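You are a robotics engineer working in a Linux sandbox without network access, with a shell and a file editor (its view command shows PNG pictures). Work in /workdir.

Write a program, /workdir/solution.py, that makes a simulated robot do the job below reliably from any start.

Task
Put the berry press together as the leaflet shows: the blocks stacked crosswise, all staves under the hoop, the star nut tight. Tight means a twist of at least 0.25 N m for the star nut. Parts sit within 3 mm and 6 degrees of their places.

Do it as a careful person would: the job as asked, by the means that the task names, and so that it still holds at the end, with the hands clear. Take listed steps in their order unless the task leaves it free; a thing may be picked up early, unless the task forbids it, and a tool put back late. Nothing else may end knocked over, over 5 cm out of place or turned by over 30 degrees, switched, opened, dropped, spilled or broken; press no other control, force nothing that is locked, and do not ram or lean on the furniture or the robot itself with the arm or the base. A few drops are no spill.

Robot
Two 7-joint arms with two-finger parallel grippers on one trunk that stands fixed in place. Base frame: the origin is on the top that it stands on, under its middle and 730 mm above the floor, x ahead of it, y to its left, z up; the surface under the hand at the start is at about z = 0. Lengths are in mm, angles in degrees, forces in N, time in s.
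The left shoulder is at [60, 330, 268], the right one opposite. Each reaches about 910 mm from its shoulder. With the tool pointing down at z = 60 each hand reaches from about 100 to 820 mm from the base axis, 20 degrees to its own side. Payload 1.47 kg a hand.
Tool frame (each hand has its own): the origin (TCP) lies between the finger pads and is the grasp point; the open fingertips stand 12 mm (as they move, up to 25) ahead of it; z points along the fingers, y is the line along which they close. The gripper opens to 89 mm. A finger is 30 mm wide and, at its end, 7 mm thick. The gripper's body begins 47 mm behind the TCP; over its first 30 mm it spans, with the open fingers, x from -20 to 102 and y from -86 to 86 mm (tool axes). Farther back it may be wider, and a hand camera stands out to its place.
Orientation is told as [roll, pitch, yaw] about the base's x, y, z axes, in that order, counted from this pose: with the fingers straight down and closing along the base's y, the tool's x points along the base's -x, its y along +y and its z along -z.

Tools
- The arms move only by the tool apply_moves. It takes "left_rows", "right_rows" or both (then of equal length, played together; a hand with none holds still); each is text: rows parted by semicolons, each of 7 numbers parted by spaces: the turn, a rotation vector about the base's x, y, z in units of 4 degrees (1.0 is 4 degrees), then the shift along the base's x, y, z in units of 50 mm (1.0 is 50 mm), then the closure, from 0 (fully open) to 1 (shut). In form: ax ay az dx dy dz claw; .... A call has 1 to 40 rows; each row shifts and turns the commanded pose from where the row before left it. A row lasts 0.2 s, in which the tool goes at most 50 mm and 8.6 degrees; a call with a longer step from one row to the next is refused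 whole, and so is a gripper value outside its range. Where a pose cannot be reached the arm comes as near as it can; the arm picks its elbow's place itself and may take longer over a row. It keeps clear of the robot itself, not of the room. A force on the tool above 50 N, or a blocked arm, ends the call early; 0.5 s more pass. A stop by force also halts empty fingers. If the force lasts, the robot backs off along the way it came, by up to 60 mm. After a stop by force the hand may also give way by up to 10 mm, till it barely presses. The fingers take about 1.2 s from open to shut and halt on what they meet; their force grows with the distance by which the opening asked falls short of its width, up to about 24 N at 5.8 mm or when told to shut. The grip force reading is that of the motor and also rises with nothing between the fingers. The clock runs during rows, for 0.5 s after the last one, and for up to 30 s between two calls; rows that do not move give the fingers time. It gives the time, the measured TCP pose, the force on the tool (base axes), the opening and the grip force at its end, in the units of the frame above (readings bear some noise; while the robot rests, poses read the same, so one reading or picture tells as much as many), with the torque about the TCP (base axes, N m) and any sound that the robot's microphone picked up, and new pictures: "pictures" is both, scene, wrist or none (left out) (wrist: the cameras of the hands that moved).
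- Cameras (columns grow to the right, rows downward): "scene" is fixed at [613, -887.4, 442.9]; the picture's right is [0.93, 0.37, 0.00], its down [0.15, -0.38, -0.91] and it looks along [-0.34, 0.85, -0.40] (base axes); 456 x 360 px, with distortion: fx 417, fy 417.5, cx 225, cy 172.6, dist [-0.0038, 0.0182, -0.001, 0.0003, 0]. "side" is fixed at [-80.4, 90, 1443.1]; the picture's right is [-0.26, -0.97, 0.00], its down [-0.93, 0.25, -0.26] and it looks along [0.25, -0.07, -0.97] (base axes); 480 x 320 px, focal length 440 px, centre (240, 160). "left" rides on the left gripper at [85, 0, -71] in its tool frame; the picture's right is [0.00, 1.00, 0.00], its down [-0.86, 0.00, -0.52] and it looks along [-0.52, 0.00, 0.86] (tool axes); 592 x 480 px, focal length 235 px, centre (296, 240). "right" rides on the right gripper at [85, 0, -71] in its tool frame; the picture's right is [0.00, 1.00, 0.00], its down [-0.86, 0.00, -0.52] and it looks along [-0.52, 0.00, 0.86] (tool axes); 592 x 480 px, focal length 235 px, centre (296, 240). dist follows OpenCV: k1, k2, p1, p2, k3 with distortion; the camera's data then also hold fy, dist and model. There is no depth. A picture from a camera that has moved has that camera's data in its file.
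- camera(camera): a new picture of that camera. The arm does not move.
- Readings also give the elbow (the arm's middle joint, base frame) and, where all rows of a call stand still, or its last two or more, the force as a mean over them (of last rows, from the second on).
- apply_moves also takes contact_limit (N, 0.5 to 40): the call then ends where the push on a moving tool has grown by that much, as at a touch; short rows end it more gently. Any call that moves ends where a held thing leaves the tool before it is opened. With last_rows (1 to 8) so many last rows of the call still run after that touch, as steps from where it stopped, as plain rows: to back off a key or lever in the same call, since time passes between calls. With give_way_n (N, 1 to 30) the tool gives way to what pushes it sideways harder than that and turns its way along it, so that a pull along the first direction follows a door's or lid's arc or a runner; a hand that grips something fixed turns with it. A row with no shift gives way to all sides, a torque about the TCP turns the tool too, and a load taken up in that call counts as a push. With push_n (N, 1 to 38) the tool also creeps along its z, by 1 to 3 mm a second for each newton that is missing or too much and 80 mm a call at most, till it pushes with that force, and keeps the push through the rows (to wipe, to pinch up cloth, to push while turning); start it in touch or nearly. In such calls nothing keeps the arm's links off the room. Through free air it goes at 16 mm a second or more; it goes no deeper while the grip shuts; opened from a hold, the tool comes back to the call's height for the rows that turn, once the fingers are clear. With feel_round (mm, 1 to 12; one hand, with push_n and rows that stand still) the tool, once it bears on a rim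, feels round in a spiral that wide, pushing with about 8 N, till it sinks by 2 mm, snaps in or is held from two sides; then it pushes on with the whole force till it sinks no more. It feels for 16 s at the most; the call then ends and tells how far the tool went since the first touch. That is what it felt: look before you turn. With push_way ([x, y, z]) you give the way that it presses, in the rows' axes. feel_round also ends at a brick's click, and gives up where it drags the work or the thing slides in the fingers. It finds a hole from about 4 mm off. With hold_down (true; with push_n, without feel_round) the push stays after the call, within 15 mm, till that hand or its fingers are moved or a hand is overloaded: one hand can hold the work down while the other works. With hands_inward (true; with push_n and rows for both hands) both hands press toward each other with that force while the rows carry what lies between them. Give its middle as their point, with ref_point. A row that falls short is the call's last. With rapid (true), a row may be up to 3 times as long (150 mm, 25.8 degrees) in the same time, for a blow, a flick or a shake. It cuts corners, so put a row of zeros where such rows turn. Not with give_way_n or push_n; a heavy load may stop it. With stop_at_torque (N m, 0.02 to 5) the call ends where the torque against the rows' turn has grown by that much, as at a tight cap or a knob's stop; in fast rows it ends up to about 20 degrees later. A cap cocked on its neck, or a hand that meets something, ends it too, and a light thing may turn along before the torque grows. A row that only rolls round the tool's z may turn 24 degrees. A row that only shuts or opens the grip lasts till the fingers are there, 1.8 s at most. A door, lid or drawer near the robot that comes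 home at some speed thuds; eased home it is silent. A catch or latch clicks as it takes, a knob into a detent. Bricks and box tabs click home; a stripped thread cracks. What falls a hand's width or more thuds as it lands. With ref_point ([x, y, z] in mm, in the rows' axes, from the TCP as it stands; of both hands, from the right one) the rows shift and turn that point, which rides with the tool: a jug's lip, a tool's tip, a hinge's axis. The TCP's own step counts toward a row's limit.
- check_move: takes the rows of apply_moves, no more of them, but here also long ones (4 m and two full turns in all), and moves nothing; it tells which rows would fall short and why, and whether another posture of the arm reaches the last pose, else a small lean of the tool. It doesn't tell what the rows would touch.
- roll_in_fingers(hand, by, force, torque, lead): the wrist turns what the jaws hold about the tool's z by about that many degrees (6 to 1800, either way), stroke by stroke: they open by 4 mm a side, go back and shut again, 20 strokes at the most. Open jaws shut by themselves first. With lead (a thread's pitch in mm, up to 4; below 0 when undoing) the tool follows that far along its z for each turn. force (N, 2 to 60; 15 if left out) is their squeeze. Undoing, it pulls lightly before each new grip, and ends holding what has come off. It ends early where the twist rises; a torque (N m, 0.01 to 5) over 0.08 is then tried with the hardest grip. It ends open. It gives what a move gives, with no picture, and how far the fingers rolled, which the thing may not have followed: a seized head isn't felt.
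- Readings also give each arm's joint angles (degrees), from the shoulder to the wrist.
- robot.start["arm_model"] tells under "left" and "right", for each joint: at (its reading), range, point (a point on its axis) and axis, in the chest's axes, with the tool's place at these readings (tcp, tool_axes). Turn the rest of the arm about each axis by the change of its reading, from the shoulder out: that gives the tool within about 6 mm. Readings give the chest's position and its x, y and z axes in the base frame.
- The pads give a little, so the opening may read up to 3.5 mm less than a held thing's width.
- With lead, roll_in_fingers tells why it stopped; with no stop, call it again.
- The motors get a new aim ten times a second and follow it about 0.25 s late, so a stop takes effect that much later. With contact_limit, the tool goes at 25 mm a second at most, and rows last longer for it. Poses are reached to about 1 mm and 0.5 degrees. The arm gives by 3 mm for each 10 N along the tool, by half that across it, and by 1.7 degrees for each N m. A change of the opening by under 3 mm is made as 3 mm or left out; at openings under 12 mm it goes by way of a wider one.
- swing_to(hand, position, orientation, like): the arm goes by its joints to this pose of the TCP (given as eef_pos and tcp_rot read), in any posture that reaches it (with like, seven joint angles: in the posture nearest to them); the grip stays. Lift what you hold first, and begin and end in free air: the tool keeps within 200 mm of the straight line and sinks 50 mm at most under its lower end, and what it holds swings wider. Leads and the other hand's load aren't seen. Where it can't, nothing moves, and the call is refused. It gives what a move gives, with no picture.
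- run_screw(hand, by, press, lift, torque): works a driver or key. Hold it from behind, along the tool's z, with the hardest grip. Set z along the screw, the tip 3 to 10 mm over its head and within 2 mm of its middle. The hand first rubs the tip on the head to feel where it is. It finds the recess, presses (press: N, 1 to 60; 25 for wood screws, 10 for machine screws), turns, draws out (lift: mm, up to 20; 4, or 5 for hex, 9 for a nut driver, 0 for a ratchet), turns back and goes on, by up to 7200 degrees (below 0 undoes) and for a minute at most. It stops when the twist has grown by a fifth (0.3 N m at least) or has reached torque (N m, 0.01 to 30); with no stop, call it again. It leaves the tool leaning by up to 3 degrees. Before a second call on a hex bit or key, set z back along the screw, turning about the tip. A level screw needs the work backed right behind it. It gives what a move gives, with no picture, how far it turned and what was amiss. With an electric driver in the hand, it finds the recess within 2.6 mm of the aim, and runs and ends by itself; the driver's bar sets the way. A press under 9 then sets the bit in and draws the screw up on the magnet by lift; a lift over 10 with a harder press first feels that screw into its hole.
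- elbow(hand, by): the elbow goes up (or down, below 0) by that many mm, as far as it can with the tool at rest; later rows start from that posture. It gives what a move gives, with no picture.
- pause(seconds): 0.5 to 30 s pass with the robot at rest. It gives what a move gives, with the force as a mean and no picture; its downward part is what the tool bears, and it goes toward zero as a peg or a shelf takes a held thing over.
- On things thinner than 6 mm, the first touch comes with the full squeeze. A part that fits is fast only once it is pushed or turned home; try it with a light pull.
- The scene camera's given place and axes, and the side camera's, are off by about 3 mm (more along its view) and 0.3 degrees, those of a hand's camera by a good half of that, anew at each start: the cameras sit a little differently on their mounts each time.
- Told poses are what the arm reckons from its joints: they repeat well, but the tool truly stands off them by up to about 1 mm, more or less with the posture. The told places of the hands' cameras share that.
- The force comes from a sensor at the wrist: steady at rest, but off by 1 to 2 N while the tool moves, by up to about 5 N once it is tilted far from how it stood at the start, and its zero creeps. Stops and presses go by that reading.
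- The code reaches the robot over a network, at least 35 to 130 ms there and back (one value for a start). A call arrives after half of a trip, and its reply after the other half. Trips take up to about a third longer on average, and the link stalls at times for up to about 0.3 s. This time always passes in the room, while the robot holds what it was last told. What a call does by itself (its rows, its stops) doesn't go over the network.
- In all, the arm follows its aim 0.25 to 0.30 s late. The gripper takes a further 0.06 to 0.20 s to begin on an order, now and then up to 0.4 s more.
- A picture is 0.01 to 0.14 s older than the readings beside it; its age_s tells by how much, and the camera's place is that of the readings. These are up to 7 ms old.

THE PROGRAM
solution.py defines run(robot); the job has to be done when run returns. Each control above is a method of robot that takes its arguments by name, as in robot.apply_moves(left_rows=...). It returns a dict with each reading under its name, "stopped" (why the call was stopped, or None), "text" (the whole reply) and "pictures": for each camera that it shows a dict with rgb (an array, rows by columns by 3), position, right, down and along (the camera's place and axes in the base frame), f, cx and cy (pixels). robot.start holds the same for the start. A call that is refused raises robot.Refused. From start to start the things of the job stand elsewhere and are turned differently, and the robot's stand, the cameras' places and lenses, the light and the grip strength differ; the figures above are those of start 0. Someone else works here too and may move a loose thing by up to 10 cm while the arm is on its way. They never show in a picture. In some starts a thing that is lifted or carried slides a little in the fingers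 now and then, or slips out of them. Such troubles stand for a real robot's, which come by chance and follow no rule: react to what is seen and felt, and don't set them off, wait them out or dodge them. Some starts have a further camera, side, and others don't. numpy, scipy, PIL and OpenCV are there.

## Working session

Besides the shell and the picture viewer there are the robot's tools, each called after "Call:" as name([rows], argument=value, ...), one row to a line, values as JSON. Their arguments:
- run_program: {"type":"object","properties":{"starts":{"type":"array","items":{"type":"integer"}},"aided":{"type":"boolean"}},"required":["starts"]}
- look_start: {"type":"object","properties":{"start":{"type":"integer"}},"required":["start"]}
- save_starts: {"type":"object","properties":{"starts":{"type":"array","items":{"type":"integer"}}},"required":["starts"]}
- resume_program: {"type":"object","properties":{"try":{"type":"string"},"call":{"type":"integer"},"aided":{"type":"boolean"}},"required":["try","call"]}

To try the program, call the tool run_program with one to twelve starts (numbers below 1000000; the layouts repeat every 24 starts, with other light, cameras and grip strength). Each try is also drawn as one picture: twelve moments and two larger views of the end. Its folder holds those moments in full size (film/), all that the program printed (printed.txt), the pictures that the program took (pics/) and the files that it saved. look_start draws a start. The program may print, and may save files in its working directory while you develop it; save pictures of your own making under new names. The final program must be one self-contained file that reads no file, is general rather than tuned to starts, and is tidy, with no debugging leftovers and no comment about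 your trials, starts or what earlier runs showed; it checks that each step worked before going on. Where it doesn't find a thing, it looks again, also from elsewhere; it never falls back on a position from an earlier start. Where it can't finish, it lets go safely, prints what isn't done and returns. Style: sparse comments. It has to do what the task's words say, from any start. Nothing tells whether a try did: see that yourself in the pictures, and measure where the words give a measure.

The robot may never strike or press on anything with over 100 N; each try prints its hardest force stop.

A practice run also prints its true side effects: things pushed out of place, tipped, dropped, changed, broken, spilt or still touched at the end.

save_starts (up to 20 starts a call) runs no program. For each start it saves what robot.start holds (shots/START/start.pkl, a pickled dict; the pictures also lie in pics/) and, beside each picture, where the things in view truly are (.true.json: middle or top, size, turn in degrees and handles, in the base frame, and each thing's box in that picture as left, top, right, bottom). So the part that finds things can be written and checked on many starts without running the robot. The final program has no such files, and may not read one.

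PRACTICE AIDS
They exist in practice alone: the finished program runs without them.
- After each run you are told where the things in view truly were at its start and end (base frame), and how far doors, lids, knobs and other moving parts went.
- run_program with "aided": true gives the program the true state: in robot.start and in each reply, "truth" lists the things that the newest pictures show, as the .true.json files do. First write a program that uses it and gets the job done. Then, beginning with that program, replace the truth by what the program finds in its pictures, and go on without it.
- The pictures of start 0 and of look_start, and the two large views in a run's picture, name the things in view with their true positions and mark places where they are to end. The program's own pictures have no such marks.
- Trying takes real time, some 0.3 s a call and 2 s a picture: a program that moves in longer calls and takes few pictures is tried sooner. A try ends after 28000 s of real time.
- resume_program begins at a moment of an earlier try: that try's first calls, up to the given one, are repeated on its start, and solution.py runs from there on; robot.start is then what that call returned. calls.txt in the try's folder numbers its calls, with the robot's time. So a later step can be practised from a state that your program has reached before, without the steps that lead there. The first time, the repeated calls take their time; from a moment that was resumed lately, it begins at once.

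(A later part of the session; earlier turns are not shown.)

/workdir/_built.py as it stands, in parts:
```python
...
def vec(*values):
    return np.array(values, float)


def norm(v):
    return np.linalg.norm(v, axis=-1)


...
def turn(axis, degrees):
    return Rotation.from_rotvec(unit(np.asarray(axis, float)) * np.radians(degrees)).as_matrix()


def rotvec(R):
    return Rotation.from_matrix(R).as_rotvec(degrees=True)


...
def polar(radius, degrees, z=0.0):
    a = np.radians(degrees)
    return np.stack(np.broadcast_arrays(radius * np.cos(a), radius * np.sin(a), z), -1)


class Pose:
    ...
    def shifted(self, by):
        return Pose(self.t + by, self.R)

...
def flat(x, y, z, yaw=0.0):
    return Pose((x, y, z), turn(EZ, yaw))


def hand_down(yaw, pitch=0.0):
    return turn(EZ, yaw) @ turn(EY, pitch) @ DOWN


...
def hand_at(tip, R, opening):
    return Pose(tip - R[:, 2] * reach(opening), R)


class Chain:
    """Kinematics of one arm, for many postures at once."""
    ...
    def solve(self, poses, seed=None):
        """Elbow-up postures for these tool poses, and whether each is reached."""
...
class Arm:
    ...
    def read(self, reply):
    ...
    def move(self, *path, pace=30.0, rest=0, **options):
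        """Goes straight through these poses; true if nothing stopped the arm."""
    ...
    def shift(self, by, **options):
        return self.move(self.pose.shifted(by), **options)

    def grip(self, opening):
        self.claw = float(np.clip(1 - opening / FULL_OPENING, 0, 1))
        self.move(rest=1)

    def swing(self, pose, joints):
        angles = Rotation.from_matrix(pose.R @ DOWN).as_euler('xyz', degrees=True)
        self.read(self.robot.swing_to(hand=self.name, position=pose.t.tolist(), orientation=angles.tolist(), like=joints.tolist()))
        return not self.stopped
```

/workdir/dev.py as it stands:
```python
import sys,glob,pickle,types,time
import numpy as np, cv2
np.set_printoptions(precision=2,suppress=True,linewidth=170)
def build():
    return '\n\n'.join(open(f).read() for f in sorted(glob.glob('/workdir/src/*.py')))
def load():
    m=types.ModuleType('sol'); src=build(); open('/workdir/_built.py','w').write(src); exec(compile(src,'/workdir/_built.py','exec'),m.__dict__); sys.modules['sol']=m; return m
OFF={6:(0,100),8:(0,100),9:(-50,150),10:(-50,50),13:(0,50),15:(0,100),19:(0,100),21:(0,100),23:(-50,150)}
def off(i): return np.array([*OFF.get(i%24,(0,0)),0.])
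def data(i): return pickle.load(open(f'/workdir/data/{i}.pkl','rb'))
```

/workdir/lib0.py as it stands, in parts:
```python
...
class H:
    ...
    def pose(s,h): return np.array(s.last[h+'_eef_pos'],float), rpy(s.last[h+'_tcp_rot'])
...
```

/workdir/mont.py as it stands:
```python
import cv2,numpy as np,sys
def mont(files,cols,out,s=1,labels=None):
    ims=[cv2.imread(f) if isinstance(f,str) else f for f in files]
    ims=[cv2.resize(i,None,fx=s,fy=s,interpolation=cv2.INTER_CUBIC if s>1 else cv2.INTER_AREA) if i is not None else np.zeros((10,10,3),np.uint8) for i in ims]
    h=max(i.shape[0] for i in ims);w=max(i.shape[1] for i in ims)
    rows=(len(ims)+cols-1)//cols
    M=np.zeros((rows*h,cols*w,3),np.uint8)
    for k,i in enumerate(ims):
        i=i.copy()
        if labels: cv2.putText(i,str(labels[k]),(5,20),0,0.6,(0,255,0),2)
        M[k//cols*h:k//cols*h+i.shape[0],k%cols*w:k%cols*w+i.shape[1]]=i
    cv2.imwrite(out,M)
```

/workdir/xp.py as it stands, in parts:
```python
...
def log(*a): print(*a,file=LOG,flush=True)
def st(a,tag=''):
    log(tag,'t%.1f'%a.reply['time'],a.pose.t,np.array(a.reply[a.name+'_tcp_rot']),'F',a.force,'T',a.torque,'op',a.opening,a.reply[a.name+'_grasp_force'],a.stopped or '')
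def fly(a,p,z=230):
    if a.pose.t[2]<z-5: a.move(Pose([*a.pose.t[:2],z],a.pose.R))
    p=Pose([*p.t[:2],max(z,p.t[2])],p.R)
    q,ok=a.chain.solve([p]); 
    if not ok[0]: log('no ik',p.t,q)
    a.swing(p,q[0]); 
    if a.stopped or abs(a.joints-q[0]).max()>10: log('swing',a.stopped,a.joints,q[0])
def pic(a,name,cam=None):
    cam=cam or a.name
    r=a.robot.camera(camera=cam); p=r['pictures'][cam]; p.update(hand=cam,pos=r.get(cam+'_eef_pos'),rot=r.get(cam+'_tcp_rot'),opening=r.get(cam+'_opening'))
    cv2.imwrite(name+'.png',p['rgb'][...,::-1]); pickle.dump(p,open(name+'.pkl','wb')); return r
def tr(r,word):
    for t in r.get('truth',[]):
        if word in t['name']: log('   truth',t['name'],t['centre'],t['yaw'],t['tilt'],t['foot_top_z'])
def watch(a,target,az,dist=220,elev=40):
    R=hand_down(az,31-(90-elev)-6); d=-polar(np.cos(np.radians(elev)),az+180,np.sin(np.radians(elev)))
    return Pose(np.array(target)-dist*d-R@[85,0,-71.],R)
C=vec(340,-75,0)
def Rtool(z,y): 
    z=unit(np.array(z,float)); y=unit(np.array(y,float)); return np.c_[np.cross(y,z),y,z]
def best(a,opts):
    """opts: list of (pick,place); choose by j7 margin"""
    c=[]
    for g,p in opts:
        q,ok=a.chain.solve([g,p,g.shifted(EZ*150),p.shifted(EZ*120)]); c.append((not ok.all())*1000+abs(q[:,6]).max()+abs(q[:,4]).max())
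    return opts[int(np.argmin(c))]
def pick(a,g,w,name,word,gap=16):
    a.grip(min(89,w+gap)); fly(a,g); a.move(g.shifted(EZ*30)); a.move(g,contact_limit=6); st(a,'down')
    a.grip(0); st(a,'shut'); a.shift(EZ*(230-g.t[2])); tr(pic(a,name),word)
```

```bash
cd /workdir; cat runs/011_start0/log.txt; tail -3 runs/011_start0/calls.txt | cut -c1-150; python -c "
from mont import mont
n='p0 r0 s0 r1 s1 w0'.split()
mont(['runs/011_start0/%s.png'%k for k in n],3,'v/a.png',1,n)"
```

```text
x axis 27 [1. 0. 0.]
x axis -27 [-1.  0.  0.]
down t47.8 [390.2 232.8  40.7] [ 0.   0.1 90.1] F [-0.3  0.2 -0.5] T [-0.03 -0.05  0.  ] op 63.8 0.1 
shut t49.8 [390.4 232.6  40.8] [ 0.   0.1 90. ] F [-0.3  0.  -0.4] T [-0.01 -0.05  0.  ] op 47.1 23.4 
   truth half pressing plate [390.0, 261.0, 205.0] -90.0 0 [197.0, 213.0]
   truth half pressing plate [287.0, 314.0, 16.0] -15.0 0 [8.0, 24.0]
seat t58.8 [ 365.2 -102.3   74.6] [-0.1  0.1 90. ] F [-0.1  0.2 -0.6] T [-0.04 -0.01  0.  ] op 47.1 23.4 
want [ 365.   -102.     71.83]
   truth half pressing plate [366.0, -74.0, 50.0] -90.0 0 [42.0, 58.0]
   truth half pressing plate [287.0, 314.0, 16.0] -15.0 0 [8.0, 24.0]
   truth half pressing plate [366.0, -74.0, 48.0] -89.0 0 [40.0, 56.0]
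   truth half pressing plate [287.0, 314.0, 16.0] -15.0 0 [8.0, 24.0]
x axis 27 [1. 0. 0.]
x axis -27 [-1.  0.  0.]
down t69.8 [312.2 306.2  41.1] [  0.   -0.1 164.6] F [-0.4  0.4 -0.2] T [-0.05 -0.06  0.  ] op 64.2 0.1 
shut t71.8 [312.2 306.2  41.2] [ -0.1  -0.1 164.6] F [-0.4  0.3  0. ] T [-0.03 -0.07  0.  ] op 47.5 23.8 
   truth half pressing plate [366.0, -74.0, 48.0] -89.0 0 [40.0, 56.0]
   truth half pressing plate [287.0, 314.0, 204.0] -15.0 0 [196.0, 212.0]
seat t81.5 [314.5 -47.9  78.5] [  0.4   0.2 -90.3] F [ 0.  -0.1 -0.4] T [ 0.   -0.01  0.  ] op 47.5 23.2 
want [315.   -48.    71.83]
   truth half pressing plate [366.0, -74.0, 48.0] -89.0 0 [40.0, 56.0]
   truth half pressing plate [313.0, -73.0, 54.0] 90.0 1 [45.0, 62.0]
   truth half pressing plate [366.0, -74.0, 48.0] -89.0 0 [40.0, 56.0]
   truth half pressing plate [313.0, -73.0, 48.0] 91.0 0 [40.0, 56.0]
62 90.6 s swing_to
63 91.6 s apply_moves
64 91.7 s camera
```

View /workdir/v/a.png

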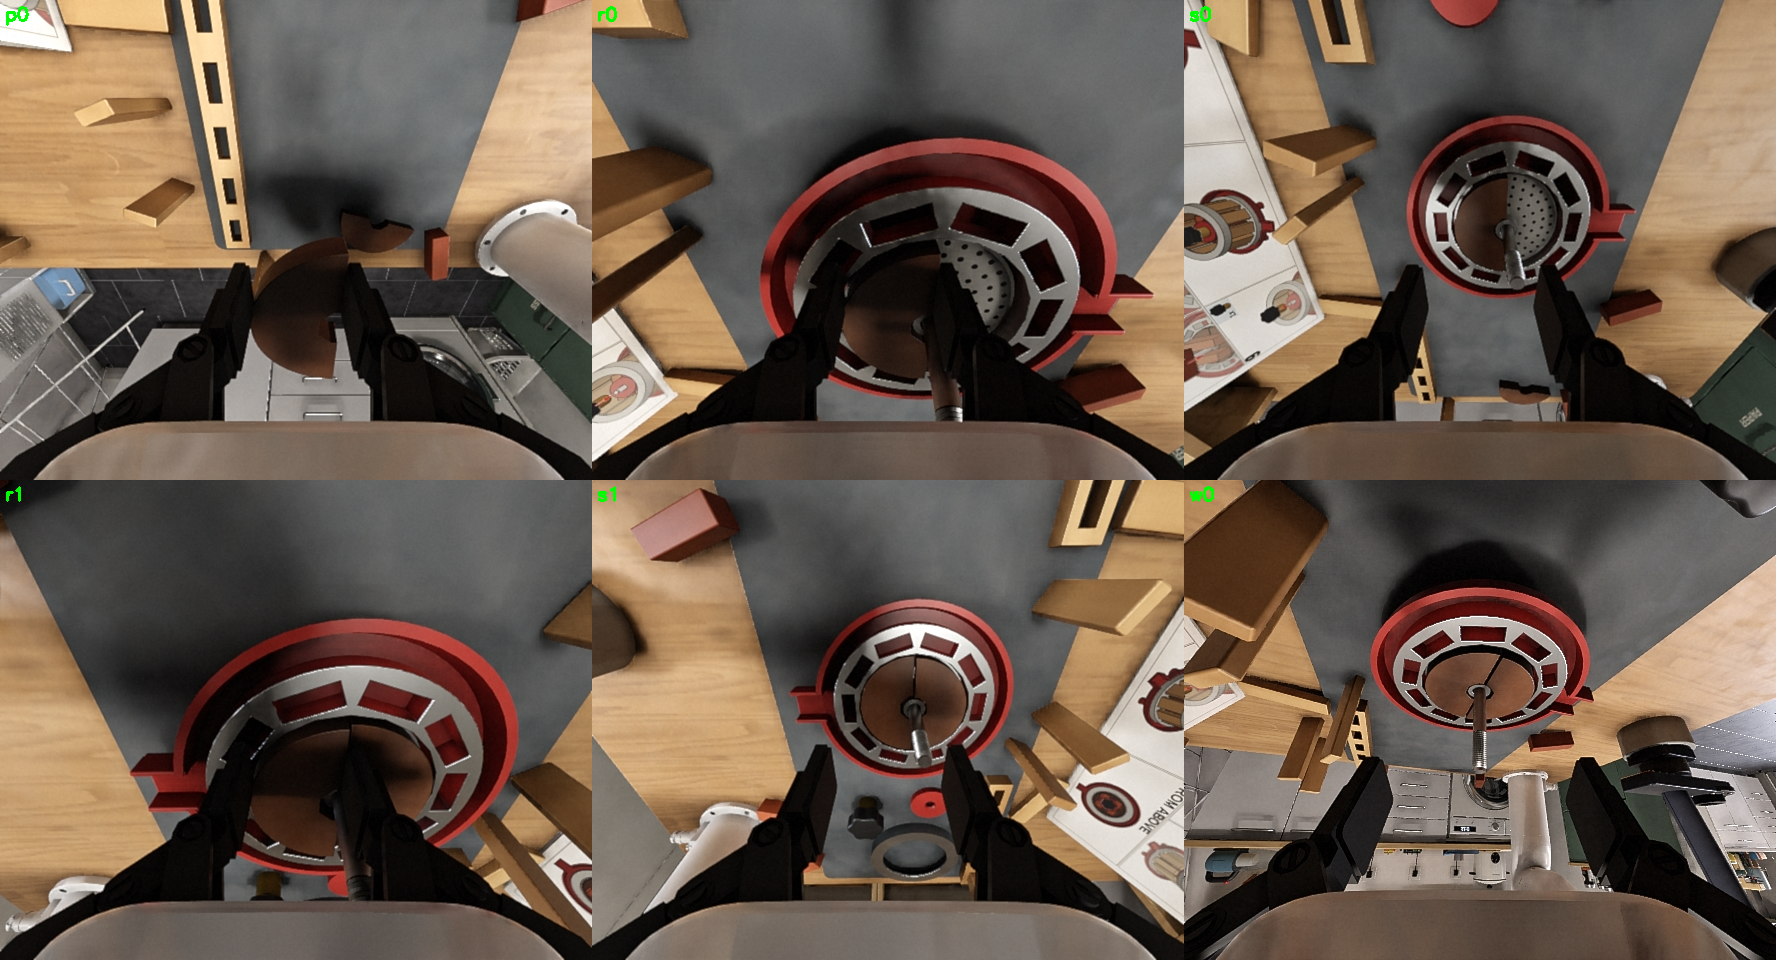

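```bash
cd /workdir
cat > solution.py <<'EOF'
exec(open('/workdir/xp.py').read())
def run(robot):
    L,R=Arm(robot,'left'),Arm(robot,'right')
    L.claw=R.claw=0
    park={'left':Pose([300,380,300],hand_down(0)),'right':Pose([300,-420,300],hand_down(0))}
    R.shift(vec(0,-60,120)); fly(R,park['right'])
    B=[((190,344,21),106,0,L),((154,72,18),-163,7,L),((152,-274,18),-5,-7,R),((158,-414,18),37,-8,R)]
    TT=[flat(340,-75+22,69,0),flat(340,-75-22,69,0),flat(340+22,-75,95,90),flat(340-22,-75,95,90)]
    for k,((c,yaw,tilt,a),T) in enumerate(zip(B,TT)):
        if k==2: fly(L,park['left'])
        P=Pose(c,turn(EZ,yaw)@turn(EY,tilt))
        opts=[]
        for s in (1,-1):
            for T2 in (T,T@flat(0,0,0,180)):
                if k in (1,): G=hand_at(vec(0,0,13-11),Rtool([0,0,-1],[s,0,0]),74); w=74
                else:
                    u=24*(1 if (P.R[:,0])[0]>0 else -1)
                    G=hand_at(vec(u,0,13-16),Rtool([0,0,-1],[0,s,0]),22); w=22
                    if k in (2,3) and (P@G).R[0,0]<0 and k==2: continue
                opts.append((P@G,T2@G))
        g,p=best(a,opts)
        pick(a,g,w,'p%d'%k,'block')
        fly(a,p); a.move(p.shifted(EZ*12)); a.move(p.shifted(-EZ*4),contact_limit=3); st(a,'seat'); log('want',p.t); 
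        a.grip(w+8); a.shift(EZ*110); tr(pic(a,'s%d'%k),'block')
    a=R
    G=hand_at(vec(0,0,2),hand_down(0),58); g=flat(377,-260,8)@G; p=flat(340,-75,108)@G
    pick(a,g,58,'p4','disc'); fly(a,p); a.move(p.shifted(EZ*35),rest=2); pic(a,'q4'); a.move(p.shifted(-EZ*4),contact_limit=3); st(a,'seat'); log('want',p.t)
    a.grip(70); a.shift(EZ*110); tr(pic(a,'s4'),'disc')
    fly(R,park['right'])
EOF
```

```text
(no output)
```

Call:
resume_program(try="011_start0", call=64, aided=true)

```text
start 0: the program ran to its end; ended at 214 s after 74 calls; force stops 0; side effects: none; picture: runs/012_start0/film.png
truly, at the start (base frame, mm): round strainer middle [360.0, 110.0, 18.0], turned -90.0 degrees; half pressing plate middle [391.0, 260.0, 16.0], turned -90.0 degrees; half pressing plate middle [287.0, 314.0, 16.0], turned -15.0 degrees; press block middle [190.0, 344.0, 21.0], turned 106.0 degrees; press block middle [154.0, 72.0, 18.0], turned -163.0 degrees; press block middle [152.0, -274.0, 18.0], turned -5.0 degrees; press block middle [158.0, -414.0, 18.0], turned 37.0 degrees; red thrust disc middle [377.0, -260.0, 13.0], turned 7.0 degrees; basket stave middle [553.0, 81.0, 10.0], turned -94.0 degrees; basket stave middle [466.0, 19.0, 58.0], turned -119.0 degrees; basket stave middle [537.0, 248.0, 50.0], turned 159.0 degrees; basket stave middle [542.0, 160.0, 50.0], turned 17.0 degrees; basket stave middle [434.0, 364.0, 50.0], turned 122.0 degrees; basket stave middle [504.0, -102.0, 58.0], turned 34.0 degrees; basket stave middle [482.0, -152.0, 58.0], turned -26.0 degrees; basket stave middle [548.0, -265.0, 6.0], turned -26.0 degrees
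truly, at the end (base frame, mm): round strainer middle [340.0, -74.0, 46.0], turned -98.0 degrees; half pressing plate middle [366.0, -74.0, 48.0], turned -89.0 degrees; half pressing plate middle [314.0, -73.0, 48.0], turned 91.0 degrees; press block middle [190.0, 344.0, 21.0], turned 106.0 degrees; press block middle [339.0, -98.0, 69.0], turned 179.0 degrees; press block middle [152.0, -274.0, 18.0], turned -5.0 degrees; press block middle [158.0, -414.0, 18.0], turned 37.0 degrees; red thrust disc middle [340.0, -75.0, 84.0], turned 7.0 degrees; basket stave middle [553.0, 81.0, 10.0], turned -94.0 degrees; basket stave middle [466.0, 19.0, 58.0], turned -119.0 degrees; basket stave middle [537.0, 248.0, 50.0], turned 159.0 degrees; basket stave middle [542.0, 160.0, 50.0], turned 17.0 degrees; basket stave middle [434.0, 364.0, 50.0], turned 122.0 degrees; basket stave middle [504.0, -102.0, 58.0], turned 34.0 degrees; basket stave middle [482.0, -152.0, 58.0], turned -26.0 degrees; basket stave middle [548.0, -265.0, 6.0], turned -26.0 degrees
```

```bash
cd /workdir; grep -v truth runs/012_start0/log.txt; sed -n 64,100p runs/012_start0/calls.txt | cut -c1-150 | paste - - - -
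```

```text
down t106.0 [199.4 321.2  98. ] [  0.7  -0.2 106.1] F [-0.2  0.4 -0.2] T [-0.06 -0.03 -0.01] op 37.6 0.2 
shut t107.4 [199.4 321.2  98. ] [  0.7  -0.2 106.1] F [-0.1  0.3 -0.3] T [-0.05 -0.02 -0.01] op 0.0 19.0 
seat t115.4 [364.1 -52.7  87.4] [   0.3    0.1 -179.9] F [-0.2  0.4 -0.2] T [-0.06 -0.03 -0.01] op 0.0 19.9 
want [364.   -53.    90.96]
down t126.6 [151.9  71.4  37.3] [ -7.2   0.  107.2] F [ 0.   0.2 -0.1] T [-0.02  0.   -0.01] op 88.9 0.2 
shut t128.6 [152.   71.1  37.6] [ -7.2   0.  107.2] F [-0.1  0.2  0.3] T [-0.03 -0.03 -0.01] op 74.1 23.5 
seat t135.8 [339.7 -97.1  88.7] [-0.2  0.1 89.9] F [0.2 0.4 0.2] T [-0.08  0.01  0.  ] op 74.1 23.5 stopped in row 1 (left hand): the force on the tool changed by as much as was asked; the commanded pose now lies on the row's line, as far along as the tool got
want [340.   -97.    88.34]
down t151.4 [ 173.1 -275.7  167.4] [  0.    7.  174.9] F [ 0.3 -0.1  0.4] T [0.03 0.06 0.  ] op 37.6 0.1 
shut t152.8 [ 173.4 -275.8  166.1] [  0.    7.  174.9] F [ 0.4 -0.2  0.2] T [0.04 0.08 0.01] op 0.0 19.6 
seat t161.7 [361.1 -50.1 111.9] [ -0.3  -0.2 -89.6] F [ 0.  -0.1  0.2] T [0.01 0.01 0.  ] op 0.0 20.0 
want [362.   -51.   116.96]
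down t171.3 [ 174.2 -401.7  159.3] [  -0.1    8.  -143. ] F [0.3 0.1 0.1] T [-0.02  0.07  0.01] op 38.0 0.1 
shut t173.0 [ 174.2 -401.7  159.2] [  -0.1    8.  -143. ] F [0.5 0.1 0.1] T [-0.01  0.09  0.01] op 0.0 19.5 
seat t180.4 [318.6 -50.9 114. ] [ -0.3   0.1 -90.2] F [ 0.1 -0.2  0. ] T [0.03 0.01 0.01] op 0.0 19.5 
want [318.   -51.   116.96]
down t193.0 [ 376.5 -259.6   31.5] [-0.1 -0.3 -0.2] F [ 0.2 -0.2  0. ] T [ 0.03  0.04 -0.01] op 73.7 0.0 
shut t195.0 [ 376.3 -259.9   31.7] [-0.1 -0.3 -0.2] F [-0.2 -0.1  0.3] T [-0.04 -0.01 -0.01] op 57.8 23.4 
seat t204.2 [340.1 -75.3 127.4] [-0.1  0.2 -0.2] F [ 0.1 -0.2 -1.8] T [ 0.04  0.02 -0.01] op 57.8 23.5 
want [340.   -75.   131.23]
64 91.7 s camera	65 93.4 s apply_moves	66 96.0 s swing_to	67 97.3 s apply_moves
68 102.8 s swing_to	69 105.1 s apply_moves	70 106.0 s apply_moves	71 107.4 s apply_moves
72 109.6 s apply_moves	73 109.7 s camera	74 112.5 s swing_to	75 114.1 s apply_moves
76 115.4 s apply_moves	77 116.8 s apply_moves	78 118.3 s apply_moves	79 118.4 s camera
80 120.0 s apply_moves	81 121.1 s apply_moves	82 122.9 s swing_to	83 124.8 s apply_moves
84 126.6 s apply_moves	85 128.6 s apply_moves	86 130.7 s apply_moves	87 130.8 s camera
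88 132.7 s swing_to	89 134.4 s apply_moves	90 135.8 s apply_moves	91 137.1 s apply_moves
92 138.5 s apply_moves	93 138.6 s camera	94 139.7 s apply_moves	95 144.4 s swing_to
96 146.1 s apply_moves	97 149.3 s swing_to	98 150.5 s apply_moves	99 151.4 s apply_moves
100 152.8 s apply_moves			
```

View /workdir/runs/012_start0/film.png

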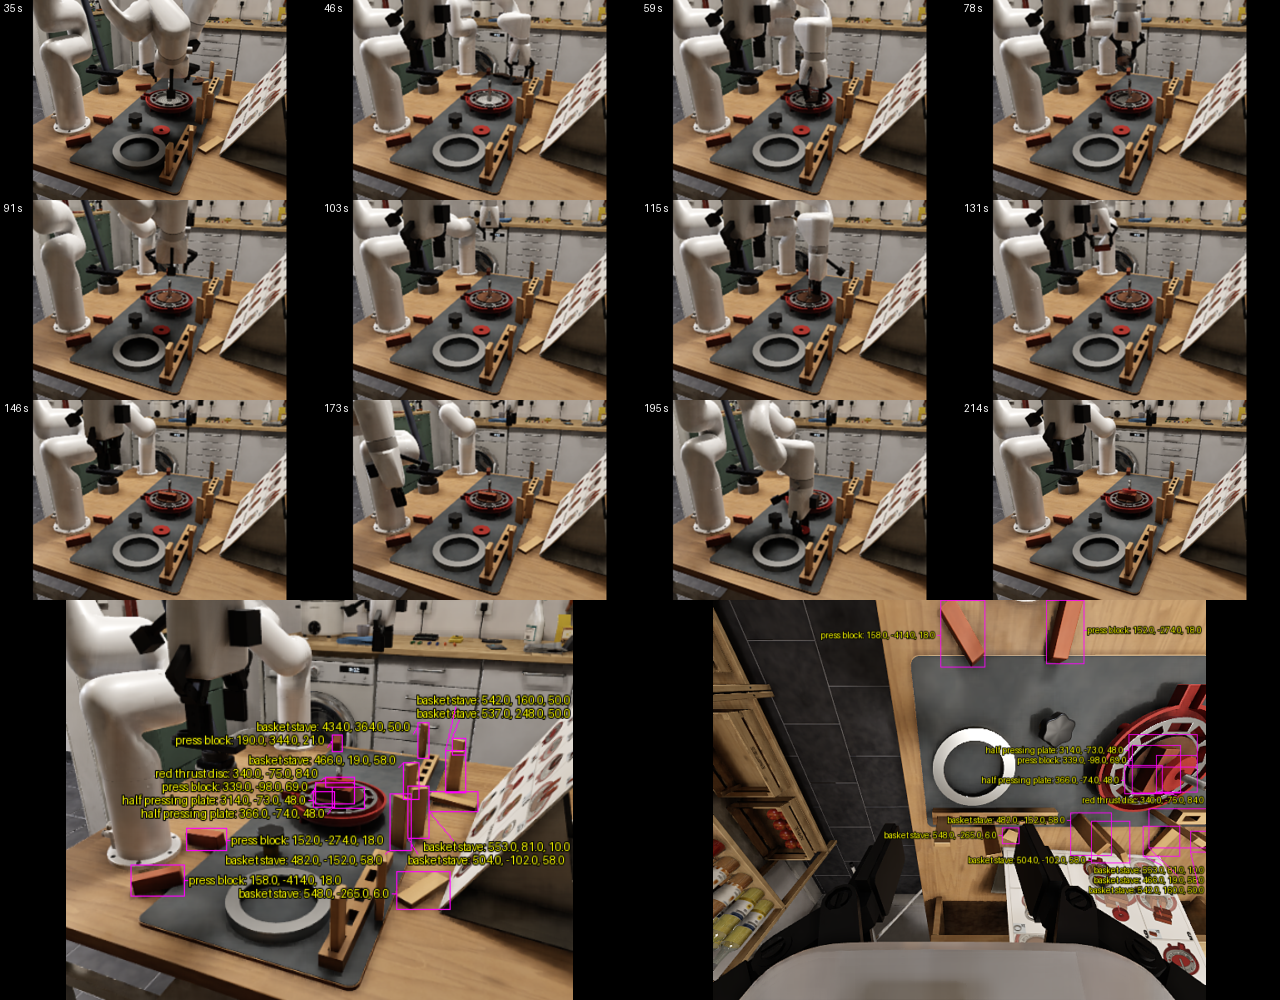

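```bash
cd /workdir
cat >> xp.py <<'EOF'
def check(a,*path):
    rows=[];last=a.pose
    for g in path:
        rows.append(' '.join('%.4f'%v for v in (*rotvec(g.R@last.R.T)/4,*(g.t-last.t)/50,a.claw))); last=g
    r=a.robot.check_move(**{a.name+'_rows':';'.join(rows)}); return r
EOF
cat > solution.py <<'EOF'
exec(open('/workdir/xp.py').read())
def run(robot):
    L,R=Arm(robot,'left'),Arm(robot,'right')
    L.claw=R.claw=0
    park={'left':Pose([300,380,300],hand_down(0)),'right':Pose([300,-420,300],hand_down(0))}
    R.shift(vec(0,-60,120)); fly(R,park['right'])
    B=[((190,344,21),106,0,L),((154,72,18),-163,7,L),((152,-274,18),-5,-7,R),((158,-414,18),37,-8,R)]
    TT=[flat(340,-75+22,69,0),flat(340,-75-22,69,0),flat(340+22,-75,95,90),flat(340-22,-75,95,90)]
    for k,((c,yaw,tilt,a),T) in enumerate(zip(B,TT)):
        if k==2: fly(L,park['left'])
        P=Pose(c,turn(EZ,yaw)@turn(EY,tilt))
        opts=[]
        for s in (1,-1):
            for T2 in (T,T@flat(0,0,0,180)):
              for t in (0,15,-15,30,-30,40,-40):
                if k in (0,1): z=turn(EX,t)@-EZ; G=hand_at(vec(0,0,13-11),Rtool(z,[s,0,0]),74); w=74
                else: z=turn(EY,t)@-EZ; G=hand_at(vec(24,0,13-14),Rtool(z,[0,s,0]),22); w=22
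                g,p=P@G,T2@G
                if t and -p.R[:2,2]@(p.t-C)[:2]<0 and k<2: continue
                q,ok=a.chain.solve([g,g.shifted(-g.R[:,2]*60),p,p.shifted(EZ*120)])
                if ok.all() and q[0,3]<168: opts.append((abs(t)+abs(q[:,6]).max()/20,g,p,q[0]))
        opts.sort(key=lambda o:o[0]); _,g,p,q=opts[0]; log('chosen',_,q,len(opts))
        a.grip(min(89,w+16)); fly(a,g.shifted(-g.R[:,2]*60)); log(check(a,g.shifted(-g.R[:,2]*60),g)['text'][:400])
        a.move(g.shifted(-g.R[:,2]*60),g.shifted(-g.R[:,2]*25)); a.move(g,contact_limit=6); st(a,'down'); log('want',g.t,a.joints)
        a.grip(0); st(a,'shut'); a.move(a.pose.shifted(EZ*20),a.pose.shifted(vec(60,0,200)))
        fly(a,p); a.move(p.shifted(EZ*12)); a.move(p.shifted(-EZ*4),contact_limit=3); st(a,'seat'); log('want',p.t); 
        a.grip(w+8); a.shift(EZ*110); tr(pic(a,'s%d'%k),'block')
    a=R
    G=hand_at(vec(0,0,2),hand_down(0),58); g=flat(377,-260,8)@G; p=flat(340,-75,108)@G
    pick(a,g,58,'p4','disc'); fly(a,p); a.move(p.shifted(EZ*35),rest=2); pic(a,'q4'); a.move(p.shifted(-EZ*4),contact_limit=3); st(a,'seat'); log('want',p.t)
    a.grip(70); a.shift(EZ*110); tr(pic(a,'s4'),'disc')
    fly(R,park['right'])
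EOF
```

```text
(no output)
```

Call:
resume_program(try="011_start0", call=64, aided=true)

```text
start 0: the program crashed; ended at 168 s after 44 calls; force stops 0; side effects: none; picture: runs/013_start0/film.png
truly, at the start (base frame, mm): round strainer middle [360.0, 110.0, 18.0], turned -90.0 degrees; half pressing plate middle [391.0, 260.0, 16.0], turned -90.0 degrees; half pressing plate middle [287.0, 314.0, 16.0], turned -15.0 degrees; press block middle [190.0, 344.0, 21.0], turned 106.0 degrees; press block middle [154.0, 72.0, 18.0], turned -163.0 degrees; press block middle [152.0, -274.0, 18.0], turned -5.0 degrees; press block middle [158.0, -414.0, 18.0], turned 37.0 degrees; red thrust disc middle [377.0, -260.0, 13.0], turned 7.0 degrees; basket stave middle [553.0, 81.0, 10.0], turned -94.0 degrees; basket stave middle [466.0, 19.0, 58.0], turned -119.0 degrees; basket stave middle [537.0, 248.0, 50.0], turned 159.0 degrees; basket stave middle [542.0, 160.0, 50.0], turned 17.0 degrees; basket stave middle [434.0, 364.0, 50.0], turned 122.0 degrees; basket stave middle [504.0, -102.0, 58.0], turned 34.0 degrees; basket stave middle [482.0, -152.0, 58.0], turned -26.0 degrees; basket stave middle [548.0, -265.0, 6.0], turned -26.0 degrees
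truly, at the end (base frame, mm): round strainer middle [340.0, -74.0, 46.0], turned -98.0 degrees; half pressing plate middle [366.0, -74.0, 48.0], turned -89.0 degrees; half pressing plate middle [314.0, -73.0, 48.0], turned 91.0 degrees; press block middle [339.0, -51.0, 69.0], turned 180.0 degrees; press block middle [340.0, -100.0, 69.0], turned -180.0 degrees; press block middle [362.0, -75.0, 95.0], turned 90.0 degrees; press block middle [158.0, -414.0, 18.0], turned 37.0 degrees; red thrust disc middle [377.0, -260.0, 13.0], turned 7.0 degrees; basket stave middle [553.0, 81.0, 10.0], turned -94.0 degrees; basket stave middle [466.0, 19.0, 58.0], turned -119.0 degrees; basket stave middle [537.0, 248.0, 50.0], turned 159.0 degrees; basket stave middle [542.0, 160.0, 50.0], turned 17.0 degrees; basket stave middle [434.0, 364.0, 50.0], turned 122.0 degrees; basket stave middle [504.0, -102.0, 58.0], turned 34.0 degrees; basket stave middle [482.0, -152.0, 58.0], turned -26.0 degrees; basket stave middle [548.0, -265.0, 6.0], turned -26.0 degrees
Traceback (most recent call last):
  File "solution.py", line 22, in run
    opts.sort(key=lambda o:o[0]); _,g,p,q=opts[0]; log('chosen',_,q,len(opts))
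                                          ~~~~^^^
IndexError: list index out of range
```

```bash
cd /workdir; grep -v truth runs/013_start0/log.txt; tail -1 runs/013_start0/calls.txt; python - <<'EOF'
import dev,pickle,time,numpy as np
S=dev.load()
d=pickle.load(open('shots/0/start.pkl','rb'))
c=S.Chain(d,'right')
for tilt in (0,15,30,45):
  for r in (100,130,160,190,220):
    P=[S.hand_at(S.vec(60+r,-330,15),S.hand_down(0,tilt),22)]
    q,ok=c.solve(P); print(tilt,r,q.round(0),ok)
EOF
```

```text
chosen 44.44018780021537 [-11.3   -2.19  -0.03 160.2    3.4   61.94   1.99] 1
every row is in reach
down t105.5 [200.3 347.4  36.5] [  -0.1  -39.9 -163.9] F [-0.1  0.2  0. ] T [-0.01 -0.02  0.02] op 88.9 0.1 
want [200.71 347.07  36.28] [-10.4  -2.3  -0.9 160.3   3.3  61.9   2.1]
shut t107.5 [200.3 347.5  36.7] [  -0.1  -40.2 -163.9] F [-0.2 -0.1  0.2] T [0.01 0.01 0.  ] op 74.5 24.0 
seat t115.7 [339.9 -41.6  84.9] [  0.3 -40.3 -90.1] F [ 0.2 -0.1  0. ] T [ 0.03  0.03 -0.04] op 74.1 22.9 stopped in row 1 (left hand): the force on the tool changed by as much as was asked; the commanded pose now lies on the row's line, as far along as the tool got
want [340.   -41.85  84.28]
chosen 16.38225451516558 [ 74.14  -1.73   0.13 154.32  -9.44  43.05   9.98] 4
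every row is in reach
down t127.0 [153.4  67.2  36.1] [ -6.9 -14.9 109. ] F [-0.1  0.6 -0.2] T [-0.08  0.   -0.01] op 88.9 0.0 
want [153.13  67.04  36.61] [ 69.7  -1.6   4.4 154.3  -8.8  42.9   9.5]
shut t129.1 [153.4  67.2  36.4] [ -6.9 -14.9 108.7] F [-0.2  0.4 -0.2] T [-0.05 -0.02 -0.01] op 74.1 23.3 
seat t136.9 [ 339.3 -101.5   87.9] [  0.  -15.   90.1] F [-0.4  0.8  0.7] T [-0.02  0.   -0.03] op 74.1 23.5 stopped in row 1 (left hand): the force on the tool changed by as much as was asked; the commanded pose now lies on the row's line, as far along as the tool got
want [ 340.   -101.49   87.75]
chosen 41.5349022287318 [ 10.89 -12.74  -0.52 167.44   9.72  57.72   7.83] 2
every row is in reach
down t154.8 [ 189.5 -277.    40.8] [  0.3 -32.4 174.8] F [-0.5  0.6 -0.8] T [-0.05 -0.04  0.01] op 37.6 0.0 
want [ 189.4  -277.27   40.87] [  9.5 -13.4   1.3 167.9  10.1  57.5   7.9]
shut t156.5 [ 189.5 -277.1   40.8] [  0.2 -32.5 174.7] F [-0.9  0.7 -0.9] T [-0.05 -0.05  0.01] op 22.0 24.4 
seat t164.3 [361.8 -34.5 112.9] [  0.3 -39.8 -89.9] F [ 0.5 -0.4  2.3] T [ 0.23 -0.02 -0.03] op 22.0 24.0 stopped in row 1 (right hand): the force on the tool changed by as much as was asked; the commanded pose now lies on the row's line, as far along as the tool got
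want [362.   -34.95 113.12]
108 167.9 s camera
0 100 [[ -13. -112.  -29.  177.  -24.  117. -171.]] [False]
0 130 [[ -22. -112.  -45.  177.  -38.  112. -171.]] [False]
0 160 [[   3.  -86.  -34.  177.  -35.   73. -169.]] [False]
0 190 [[   7.  -41.  -15.  177.  -16.   37. -171.]] [False]
0 220 [[   9.  -27.  -14.  177.  -13.   28. -171.]] [False]
15 100 [[   8.  -59.  -18.  177.  -17.   66. -171.]] [False]
15 130 [[  10.  -38.  -16.  177.  -13.   51. -171.]] [False]
15 160 [[  13.  -27.  -17.  176.  -11.   46. -171.]] [False]
15 190 [[  15.  -19.  -17.  170.   -8.   44. -171.]] [False]
15 220 [[  14.  -12.  -16.  165.   -5.   43. -171.]] [False]
30 100 [[  15.  -21.  -18.  174.   -7.   57. -171.]] [False]
30 130 [[  14.  -14.  -15.  168.   -4.   55. -171.]] [False]
30 160 [[  10.   -8.  -10.  162.   -2.   55. -171.]] [False]
30 190 [[   3.   -2.   -3.  156.   -0.   56. -171.]] [False]
30 220 [[  -4.    3.    4.  150.   -0.   57. -171.]] [False]
45 100 [[  -1.    1.    1.  161.    0.   64. -171.]] [False]
45 130 [[  -7.    5.    6.  155.   -1.   65. -171.]] [False]
45 160 [[ -11.    9.   11.  149.   -2.   67. -171.]] [False]
45 190 [[ -14.   13.   14.  143.   -3.   69. -171.]] [False]
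45 220 [[ -16.   18.   16.  136.   -4.   72. -171.]] [False]
```

```bash
cd /workdir
python - <<'EOF'
s=open('solution.py').read()
s=s.replace("    R.shift(vec(0,-60,120)); fly(R,park['right'])\n","")
s=s.replace("        if k==2: fly(L,park['left'])\n","        if k<3: continue\n").replace("if k in (0,1):","if k in (0,1,3):").replace("40,-40)","40,-40,45,-45)").replace(" and k<2","")
open('solution.py','w').write(s)
EOF
```

```text
(no output)
```

Call:
resume_program(try="013_start0", call=108, aided=true)

```text
start 0: the program ran to its end; ended at 219 s after 30 calls; force stops 0; side effects: none; picture: runs/014_start0/film.png
truly, at the start (base frame, mm): round strainer middle [360.0, 110.0, 18.0], turned -90.0 degrees; half pressing plate middle [391.0, 260.0, 16.0], turned -90.0 degrees; half pressing plate middle [287.0, 314.0, 16.0], turned -15.0 degrees; press block middle [190.0, 344.0, 21.0], turned 106.0 degrees; press block middle [154.0, 72.0, 18.0], turned -163.0 degrees; press block middle [152.0, -274.0, 18.0], turned -5.0 degrees; press block middle [158.0, -414.0, 18.0], turned 37.0 degrees; red thrust disc middle [377.0, -260.0, 13.0], turned 7.0 degrees; basket stave middle [553.0, 81.0, 10.0], turned -94.0 degrees; basket stave middle [466.0, 19.0, 58.0], turned -119.0 degrees; basket stave middle [537.0, 248.0, 50.0], turned 159.0 degrees; basket stave middle [542.0, 160.0, 50.0], turned 17.0 degrees; basket stave middle [434.0, 364.0, 50.0], turned 122.0 degrees; basket stave middle [504.0, -102.0, 58.0], turned 34.0 degrees; basket stave middle [482.0, -152.0, 58.0], turned -26.0 degrees; basket stave middle [548.0, -265.0, 6.0], turned -26.0 degrees
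truly, at the end (base frame, mm): round strainer middle [340.0, -74.0, 46.0], turned -98.0 degrees; half pressing plate middle [366.0, -74.0, 48.0], turned -89.0 degrees; half pressing plate middle [314.0, -73.0, 48.0], turned 91.0 degrees; press block middle [339.0, -51.0, 69.0], turned 180.0 degrees; press block middle [340.0, -100.0, 69.0], turned -180.0 degrees; press block middle [362.0, -75.0, 95.0], turned 90.0 degrees; press block middle [317.0, -75.0, 95.0], turned -90.0 degrees; red thrust disc middle [341.0, -75.0, 113.0], turned 7.0 degrees; basket stave middle [553.0, 81.0, 10.0], turned -94.0 degrees; basket stave middle [466.0, 19.0, 58.0], turned -119.0 degrees; basket stave middle [537.0, 248.0, 50.0], turned 159.0 degrees; basket stave middle [542.0, 160.0, 50.0], turned 17.0 degrees; basket stave middle [434.0, 364.0, 50.0], turned 122.0 degrees; basket stave middle [504.0, -102.0, 58.0], turned 34.0 degrees; basket stave middle [482.0, -152.0, 58.0], turned -26.0 degrees; basket stave middle [548.0, -265.0, 6.0], turned -26.0 degrees
```

```bash
cd /workdir; tail -1 runs/014_start0/calls.txt
cat > solution.py <<'EOF'
exec(open('/workdir/xp.py').read())
def run(robot):
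    L,R=Arm(robot,'left'),Arm(robot,'right')
    a=L
    P=flat(466,19,8,-119); T=flat(*(C+polar(64,36))[:2],36,36+90)
    opts=[]
    for s in (1,-1):
        for T2 in (T,T@flat(0,0,0,180)):
            G=hand_at(vec(0,0,78),Rtool([0,0,-1],[0,s,0]),12); opts.append((P@G,T2@G))
    g,p=best(a,opts)
    pick(a,g,12,'p0','zzz'); fly(a,p); a.move(p.shifted(EZ*20),rest=3); st(a,'over'); log('want',p.t); r=pic(a,'q0')
    def show():
        for t in pic(a,'x')['truth']:
            if 'stave' in t['name'] and norm(np.array(t['centre'])[:2]-C[:2])<90: log('  truth',t['centre'],t['yaw'],t['tilt'],t['foot_top_z'])
    show(); log('slot',T.t)
    er,et=polar(1,36),polar(1,126)
    for dr,dt in [(0,0),(1,0),(-1,0),(0,1),(0,-1),(2,0),(-2,0),(0,2),(0,-2),(.5,0),(-.5,0),(1.5,0),(-1.5,0),(0,1.5),(0,-1.5),(0,0)]:
        d=er*dr+et*dt
        a.move(p.shifted(d+EZ*20),rest=2); e0=a.pose.t-p.t
        a.move(p.shifted(d+EZ*7),contact_limit=5,pace=3); e=a.pose.t-p.t
        log((dr,dt),'at',np.array([e0@er,e0@et]),'end',np.array([e@er,e@et,e[2]]),'F',np.array([a.force@er,a.force@et,a.force[2]]),a.torque,'STOP' if a.stopped else '')
        a.shift(EZ*(20-e[2]))
    show()
EOF
```

```text
138 219.2 s swing_to
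```

Call:
resume_program(try="014_start0", call=138, aided=true)

```text
start 0: the program ran to its end; ended at 299 s after 60 calls; force stops 0; side effects: press stave is still touched; picture: runs/015_start0/film.png
truly, at the start (base frame, mm): round strainer middle [360.0, 110.0, 18.0], turned -90.0 degrees; half pressing plate middle [391.0, 260.0, 16.0], turned -90.0 degrees; half pressing plate middle [287.0, 314.0, 16.0], turned -15.0 degrees; press block middle [190.0, 344.0, 21.0], turned 106.0 degrees; press block middle [154.0, 72.0, 18.0], turned -163.0 degrees; press block middle [152.0, -274.0, 18.0], turned -5.0 degrees; press block middle [158.0, -414.0, 18.0], turned 37.0 degrees; red thrust disc middle [377.0, -260.0, 13.0], turned 7.0 degrees; basket stave middle [553.0, 81.0, 10.0], turned -94.0 degrees; basket stave middle [466.0, 19.0, 58.0], turned -119.0 degrees; basket stave middle [537.0, 248.0, 50.0], turned 159.0 degrees; basket stave middle [542.0, 160.0, 50.0], turned 17.0 degrees; basket stave middle [434.0, 364.0, 50.0], turned 122.0 degrees; basket stave middle [504.0, -102.0, 58.0], turned 34.0 degrees; basket stave middle [482.0, -152.0, 58.0], turned -26.0 degrees; basket stave middle [548.0, -265.0, 6.0], turned -26.0 degrees
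truly, at the end (base frame, mm): round strainer middle [340.0, -74.0, 46.0], turned -98.0 degrees; half pressing plate middle [366.0, -74.0, 48.0], turned -89.0 degrees; half pressing plate middle [314.0, -73.0, 48.0], turned 91.0 degrees; press block middle [339.0, -51.0, 69.0], turned 180.0 degrees; press block middle [340.0, -100.0, 69.0], turned -180.0 degrees; press block middle [362.0, -75.0, 95.0], turned 90.0 degrees; press block middle [317.0, -75.0, 95.0], turned -90.0 degrees; red thrust disc middle [341.0, -75.0, 113.0], turned 7.0 degrees; basket stave middle [553.0, 81.0, 10.0], turned -94.0 degrees; basket stave middle [391.0, -37.0, 106.0], turned -55.0 degrees; basket stave middle [537.0, 248.0, 50.0], turned 159.0 degrees; basket stave middle [542.0, 160.0, 50.0], turned 17.0 degrees; basket stave middle [434.0, 364.0, 50.0], turned 122.0 degrees; basket stave middle [504.0, -102.0, 58.0], turned 34.0 degrees; basket stave middle [482.0, -152.0, 58.0], turned -26.0 degrees; basket stave middle [548.0, -265.0, 6.0], turned -26.0 degrees
```

```bash
cd /workdir; cat runs/015_start0/log.txt; head -152 runs/015_start0/calls.txt | tail -14 | paste - - - -
```

```text
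down t229.6 [465.2  19.  110.6] [ 0.2 -0.2 61. ] F [-0.1  0.3 -0.2] T [-0.04 -0.02  0.  ] op 27.7 0.0 
shut t231.1 [465.4  18.9 110.8] [ 0.1 -0.1 61. ] F [ 0.1  0.3 -0.2] T [-0.06 -0.03  0.  ] op 12.2 24.0 
over t236.8 [392.  -37.3 158.5] [  0.1  -0.1 126.3] F [ 0.  -0.1 -0.2] T [0.01 0.01 0.  ] op 12.2 23.6 
want [391.78 -37.38 138.92]
  truth [391.0, -37.0, 106.0] -54.0 1 [56.0, 156.0]
slot [391.78 -37.38  36.  ]
(0, 0) at [ 0.09 -0.09] end [ 0.11 -0.23  7.38] F [-0.01 -0.36 -0.5 ] [0.01 0.   0.  ] 
(1, 0) at [0.36 0.46] end [ 1.13 -0.35  7.18] F [-2.15  0.45  0.  ] [-0.09  0.19  0.04] 
(-1, 0) at [-1.93 -0.48] end [-0.97 -0.18 15.68] F [ 0.22 -0.04 -0.4 ] [0.01 0.01 0.  ] STOP
(0, 1) at [-0.42  1.77] end [-0.01  0.11  6.28] F [ 0.   0.  -0.3] [-0.07 -0.03  0.  ] 
(0, -1) at [ 0.32 -1.12] end [-0.01 -1.25  6.58] F [ 0.06  0.08 -0.5 ] [-0.01  0.    0.  ] 
(2, 0) at [ 1.52 -0.51] end [ 1.91 -0.3   6.88] F [-2.22  0.01 -0.1 ] [-0.12  0.17  0.03] 
(-2, 0) at [-0.39 -0.23] end [-1.29 -0.45  7.38] F [2.5  0.04 0.1 ] [ 0.09 -0.19  0.03] 
(0, 2) at [-0.28  1.79] end [0.23 1.3  7.48] F [-0.67 -3.47 -0.1 ] [-0.25 -0.21  0.02] 
(0, -2) at [-0.22 -2.21] end [ 0.08 -2.31 15.88] F [-0.31  0.6   0.  ] [ 0.   -0.05  0.  ] STOP
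(0.5, 0) at [0.04 0.19] end [0.24 0.3  6.98] F [-0.45  0.57 -0.4 ] [-0.02  0.07  0.01] 
(-0.5, 0) at [-0.34  0.35] end [-0.71 -0.5   6.38] F [ 0.13  1.88 -0.4 ] [0.13 0.07 0.01] 
(1.5, 0) at [ 1.51 -0.01] end [ 0.76 -0.7  14.28] F [-0.24  0.18 -0.2 ] [-0.04  0.02  0.01] STOP
(-1.5, 0) at [-1.96 -0.7 ] end [-2.08 -0.86 16.18] F [0.26 0.18 0.2 ] [-0.02  0.02  0.  ] STOP
(0, 1.5) at [-0.46  1.54] end [0.4  0.68 6.98] F [ 0.05 -0.78 -0.1 ] [-0.06 -0.05  0.  ] 
(0, -1.5) at [ 0.31 -1.48] end [ 0.38 -1.9  15.78] F [0.01 0.36 0.3 ] [-0.01  0.    0.  ] STOP
(0, 0) at [ 0.51 -0.02] end [-0.35 -0.01  6.38] F [ 0.12  0.16 -0.6 ] [-0.02 -0.02  0.  ] 
  truth [391.0, -37.0, 106.0] -55.0 1 [56.0, 156.0]
139 220.8 s apply_moves	140 226.5 s swing_to	141 227.8 s apply_moves	142 229.6 s apply_moves
143 231.1 s apply_moves	144 232.5 s apply_moves	145 232.6 s camera	146 234.9 s swing_to
147 236.8 s apply_moves	148 236.9 s camera	149 237.0 s camera	150 238.3 s apply_moves
151 239.9 s apply_moves	152 240.8 s apply_moves		
```

```bash
cd /workdir
cat > solution.py <<'EOF'
exec(open('/workdir/xp.py').read())
def run(robot):
    L,R=Arm(robot,'left'),Arm(robot,'right')
    a=R
    P=flat(337,-442,8,0)
    G=hand_at(vec(0,66,2),hand_down(0),23); g=P@G
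    pick(a,g,23,'p0','zzz',gap=20); st(a,'hoop up')
    H=Pose([340,-260,330],hand_down(0)); a.move(H); 
    H2=Pose([340,-260,330],turn(EX,70)@hand_down(0)); 
    c=(H@G.inv()).t; log('hoop at',c)
    w=watch(L,c+EZ*9,90,230,-20); log(w.t)
    fly(L,Pose([340,250,330],hand_down(90,-30))); 
    q,ok=L.chain.solve([w]); log(q,ok); L.swing(w,q[0]); st(L,'watch'); pic(L,'w0'); pic(L,'sc','scene')
    L.shift(vec(0,-40,-40)); pic(L,'w1'); L.shift(vec(0,40,100),rest=2); pic(L,'w2'); L.shift(vec(0,150,0))
    a.move(g.shifted(EZ*200)); a.move(g.shifted(EZ*20)); a.move(g.shifted(-EZ*3),contact_limit=4); st(a,'hoop down'); a.grip(40); a.shift(EZ*150)
    # nut
    fly(a,watch(a,vec(284,-248,30),0,200,88),200); a.move(watch(a,vec(284,-248,30),0,200,88),rest=2); pic(a,'n0')
EOF
```

```text
(no output)
```

Call:
resume_program(try="014_start0", call=138, aided=true)

```text
start 0: the program crashed; ended at 236 s after 10 calls; force stops 0; side effects: none; picture: runs/016_start0/film.png
truly, at the start (base frame, mm): round strainer middle [360.0, 110.0, 18.0], turned -90.0 degrees; half pressing plate middle [391.0, 260.0, 16.0], turned -90.0 degrees; half pressing plate middle [287.0, 314.0, 16.0], turned -15.0 degrees; press block middle [190.0, 344.0, 21.0], turned 106.0 degrees; press block middle [154.0, 72.0, 18.0], turned -163.0 degrees; press block middle [152.0, -274.0, 18.0], turned -5.0 degrees; press block middle [158.0, -414.0, 18.0], turned 37.0 degrees; red thrust disc middle [377.0, -260.0, 13.0], turned 7.0 degrees; basket stave middle [553.0, 81.0, 10.0], turned -94.0 degrees; basket stave middle [466.0, 19.0, 58.0], turned -119.0 degrees; basket stave middle [537.0, 248.0, 50.0], turned 159.0 degrees; basket stave middle [542.0, 160.0, 50.0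], turned 17.0 degrees; basket stave middle [434.0, 364.0, 50.0], turned 122.0 degrees; basket stave middle [504.0, -102.0, 58.0], turned 34.0 degrees; basket stave middle [482.0, -152.0, 58.0], turned -26.0 degrees; basket stave middle [548.0, -265.0, 6.0], turned -26.0 degrees
truly, at the end (base frame, mm): round strainer middle [340.0, -74.0, 46.0], turned -98.0 degrees; half pressing plate middle [366.0, -74.0, 48.0], turned -89.0 degrees; half pressing plate middle [314.0, -73.0, 48.0], turned 91.0 degrees; press block middle [339.0, -51.0, 69.0], turned 180.0 degrees; press block middle [340.0, -100.0, 69.0], turned -180.0 degrees; press block middle [362.0, -75.0, 95.0], turned 90.0 degrees; press block middle [317.0, -75.0, 95.0], turned -90.0 degrees; red thrust disc middle [341.0, -75.0, 113.0], turned 7.0 degrees; basket stave middle [553.0, 81.0, 10.0], turned -94.0 degrees; basket stave middle [466.0, 19.0, 58.0], turned -119.0 degrees; basket stave middle [537.0, 248.0, 50.0], turned 159.0 degrees; basket stave middle [542.0, 160.0, 50.0], turned 17.0 degrees; basket stave middle [434.0, 364.0, 50.0], turned 122.0 degrees; basket stave middle [504.0, -102.0, 58.0], turned 34.0 degrees; basket stave middle [482.0, -152.0, 58.0], turned -26.0 degrees; basket stave middle [548.0, -265.0, 6.0], turned -26.0 degrees
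Traceback (most recent call last):
  File "solution.py", line 13, in run
    q,ok=L.chain.solve([w]); log(q,ok); L.swing(w,q[0]); st(L,'watch'); pic(L,'w0'); pic(L,'sc','scene')
                                        ~~~~~~~^^^^^^^^
  File "/workdir/_built.py", line 211, in swing
    self.read(self.robot.swing_to(hand=self.name, position=pose.t.tolist(), orientation=angles.tolist(), like=joints.tolist()))
              ~~~~~~~~~~~~~~~~~~~^^^^^^^^^^^^^^^^^^^^^^^^^^^^^^^^^^^^^^^^^^^^^^^^^^^^^^^^^^^^^^^^^^^^^^^^^^^^^^^^^^^^^^^^^^^^^
Refused: it found no way there; nothing moved
```

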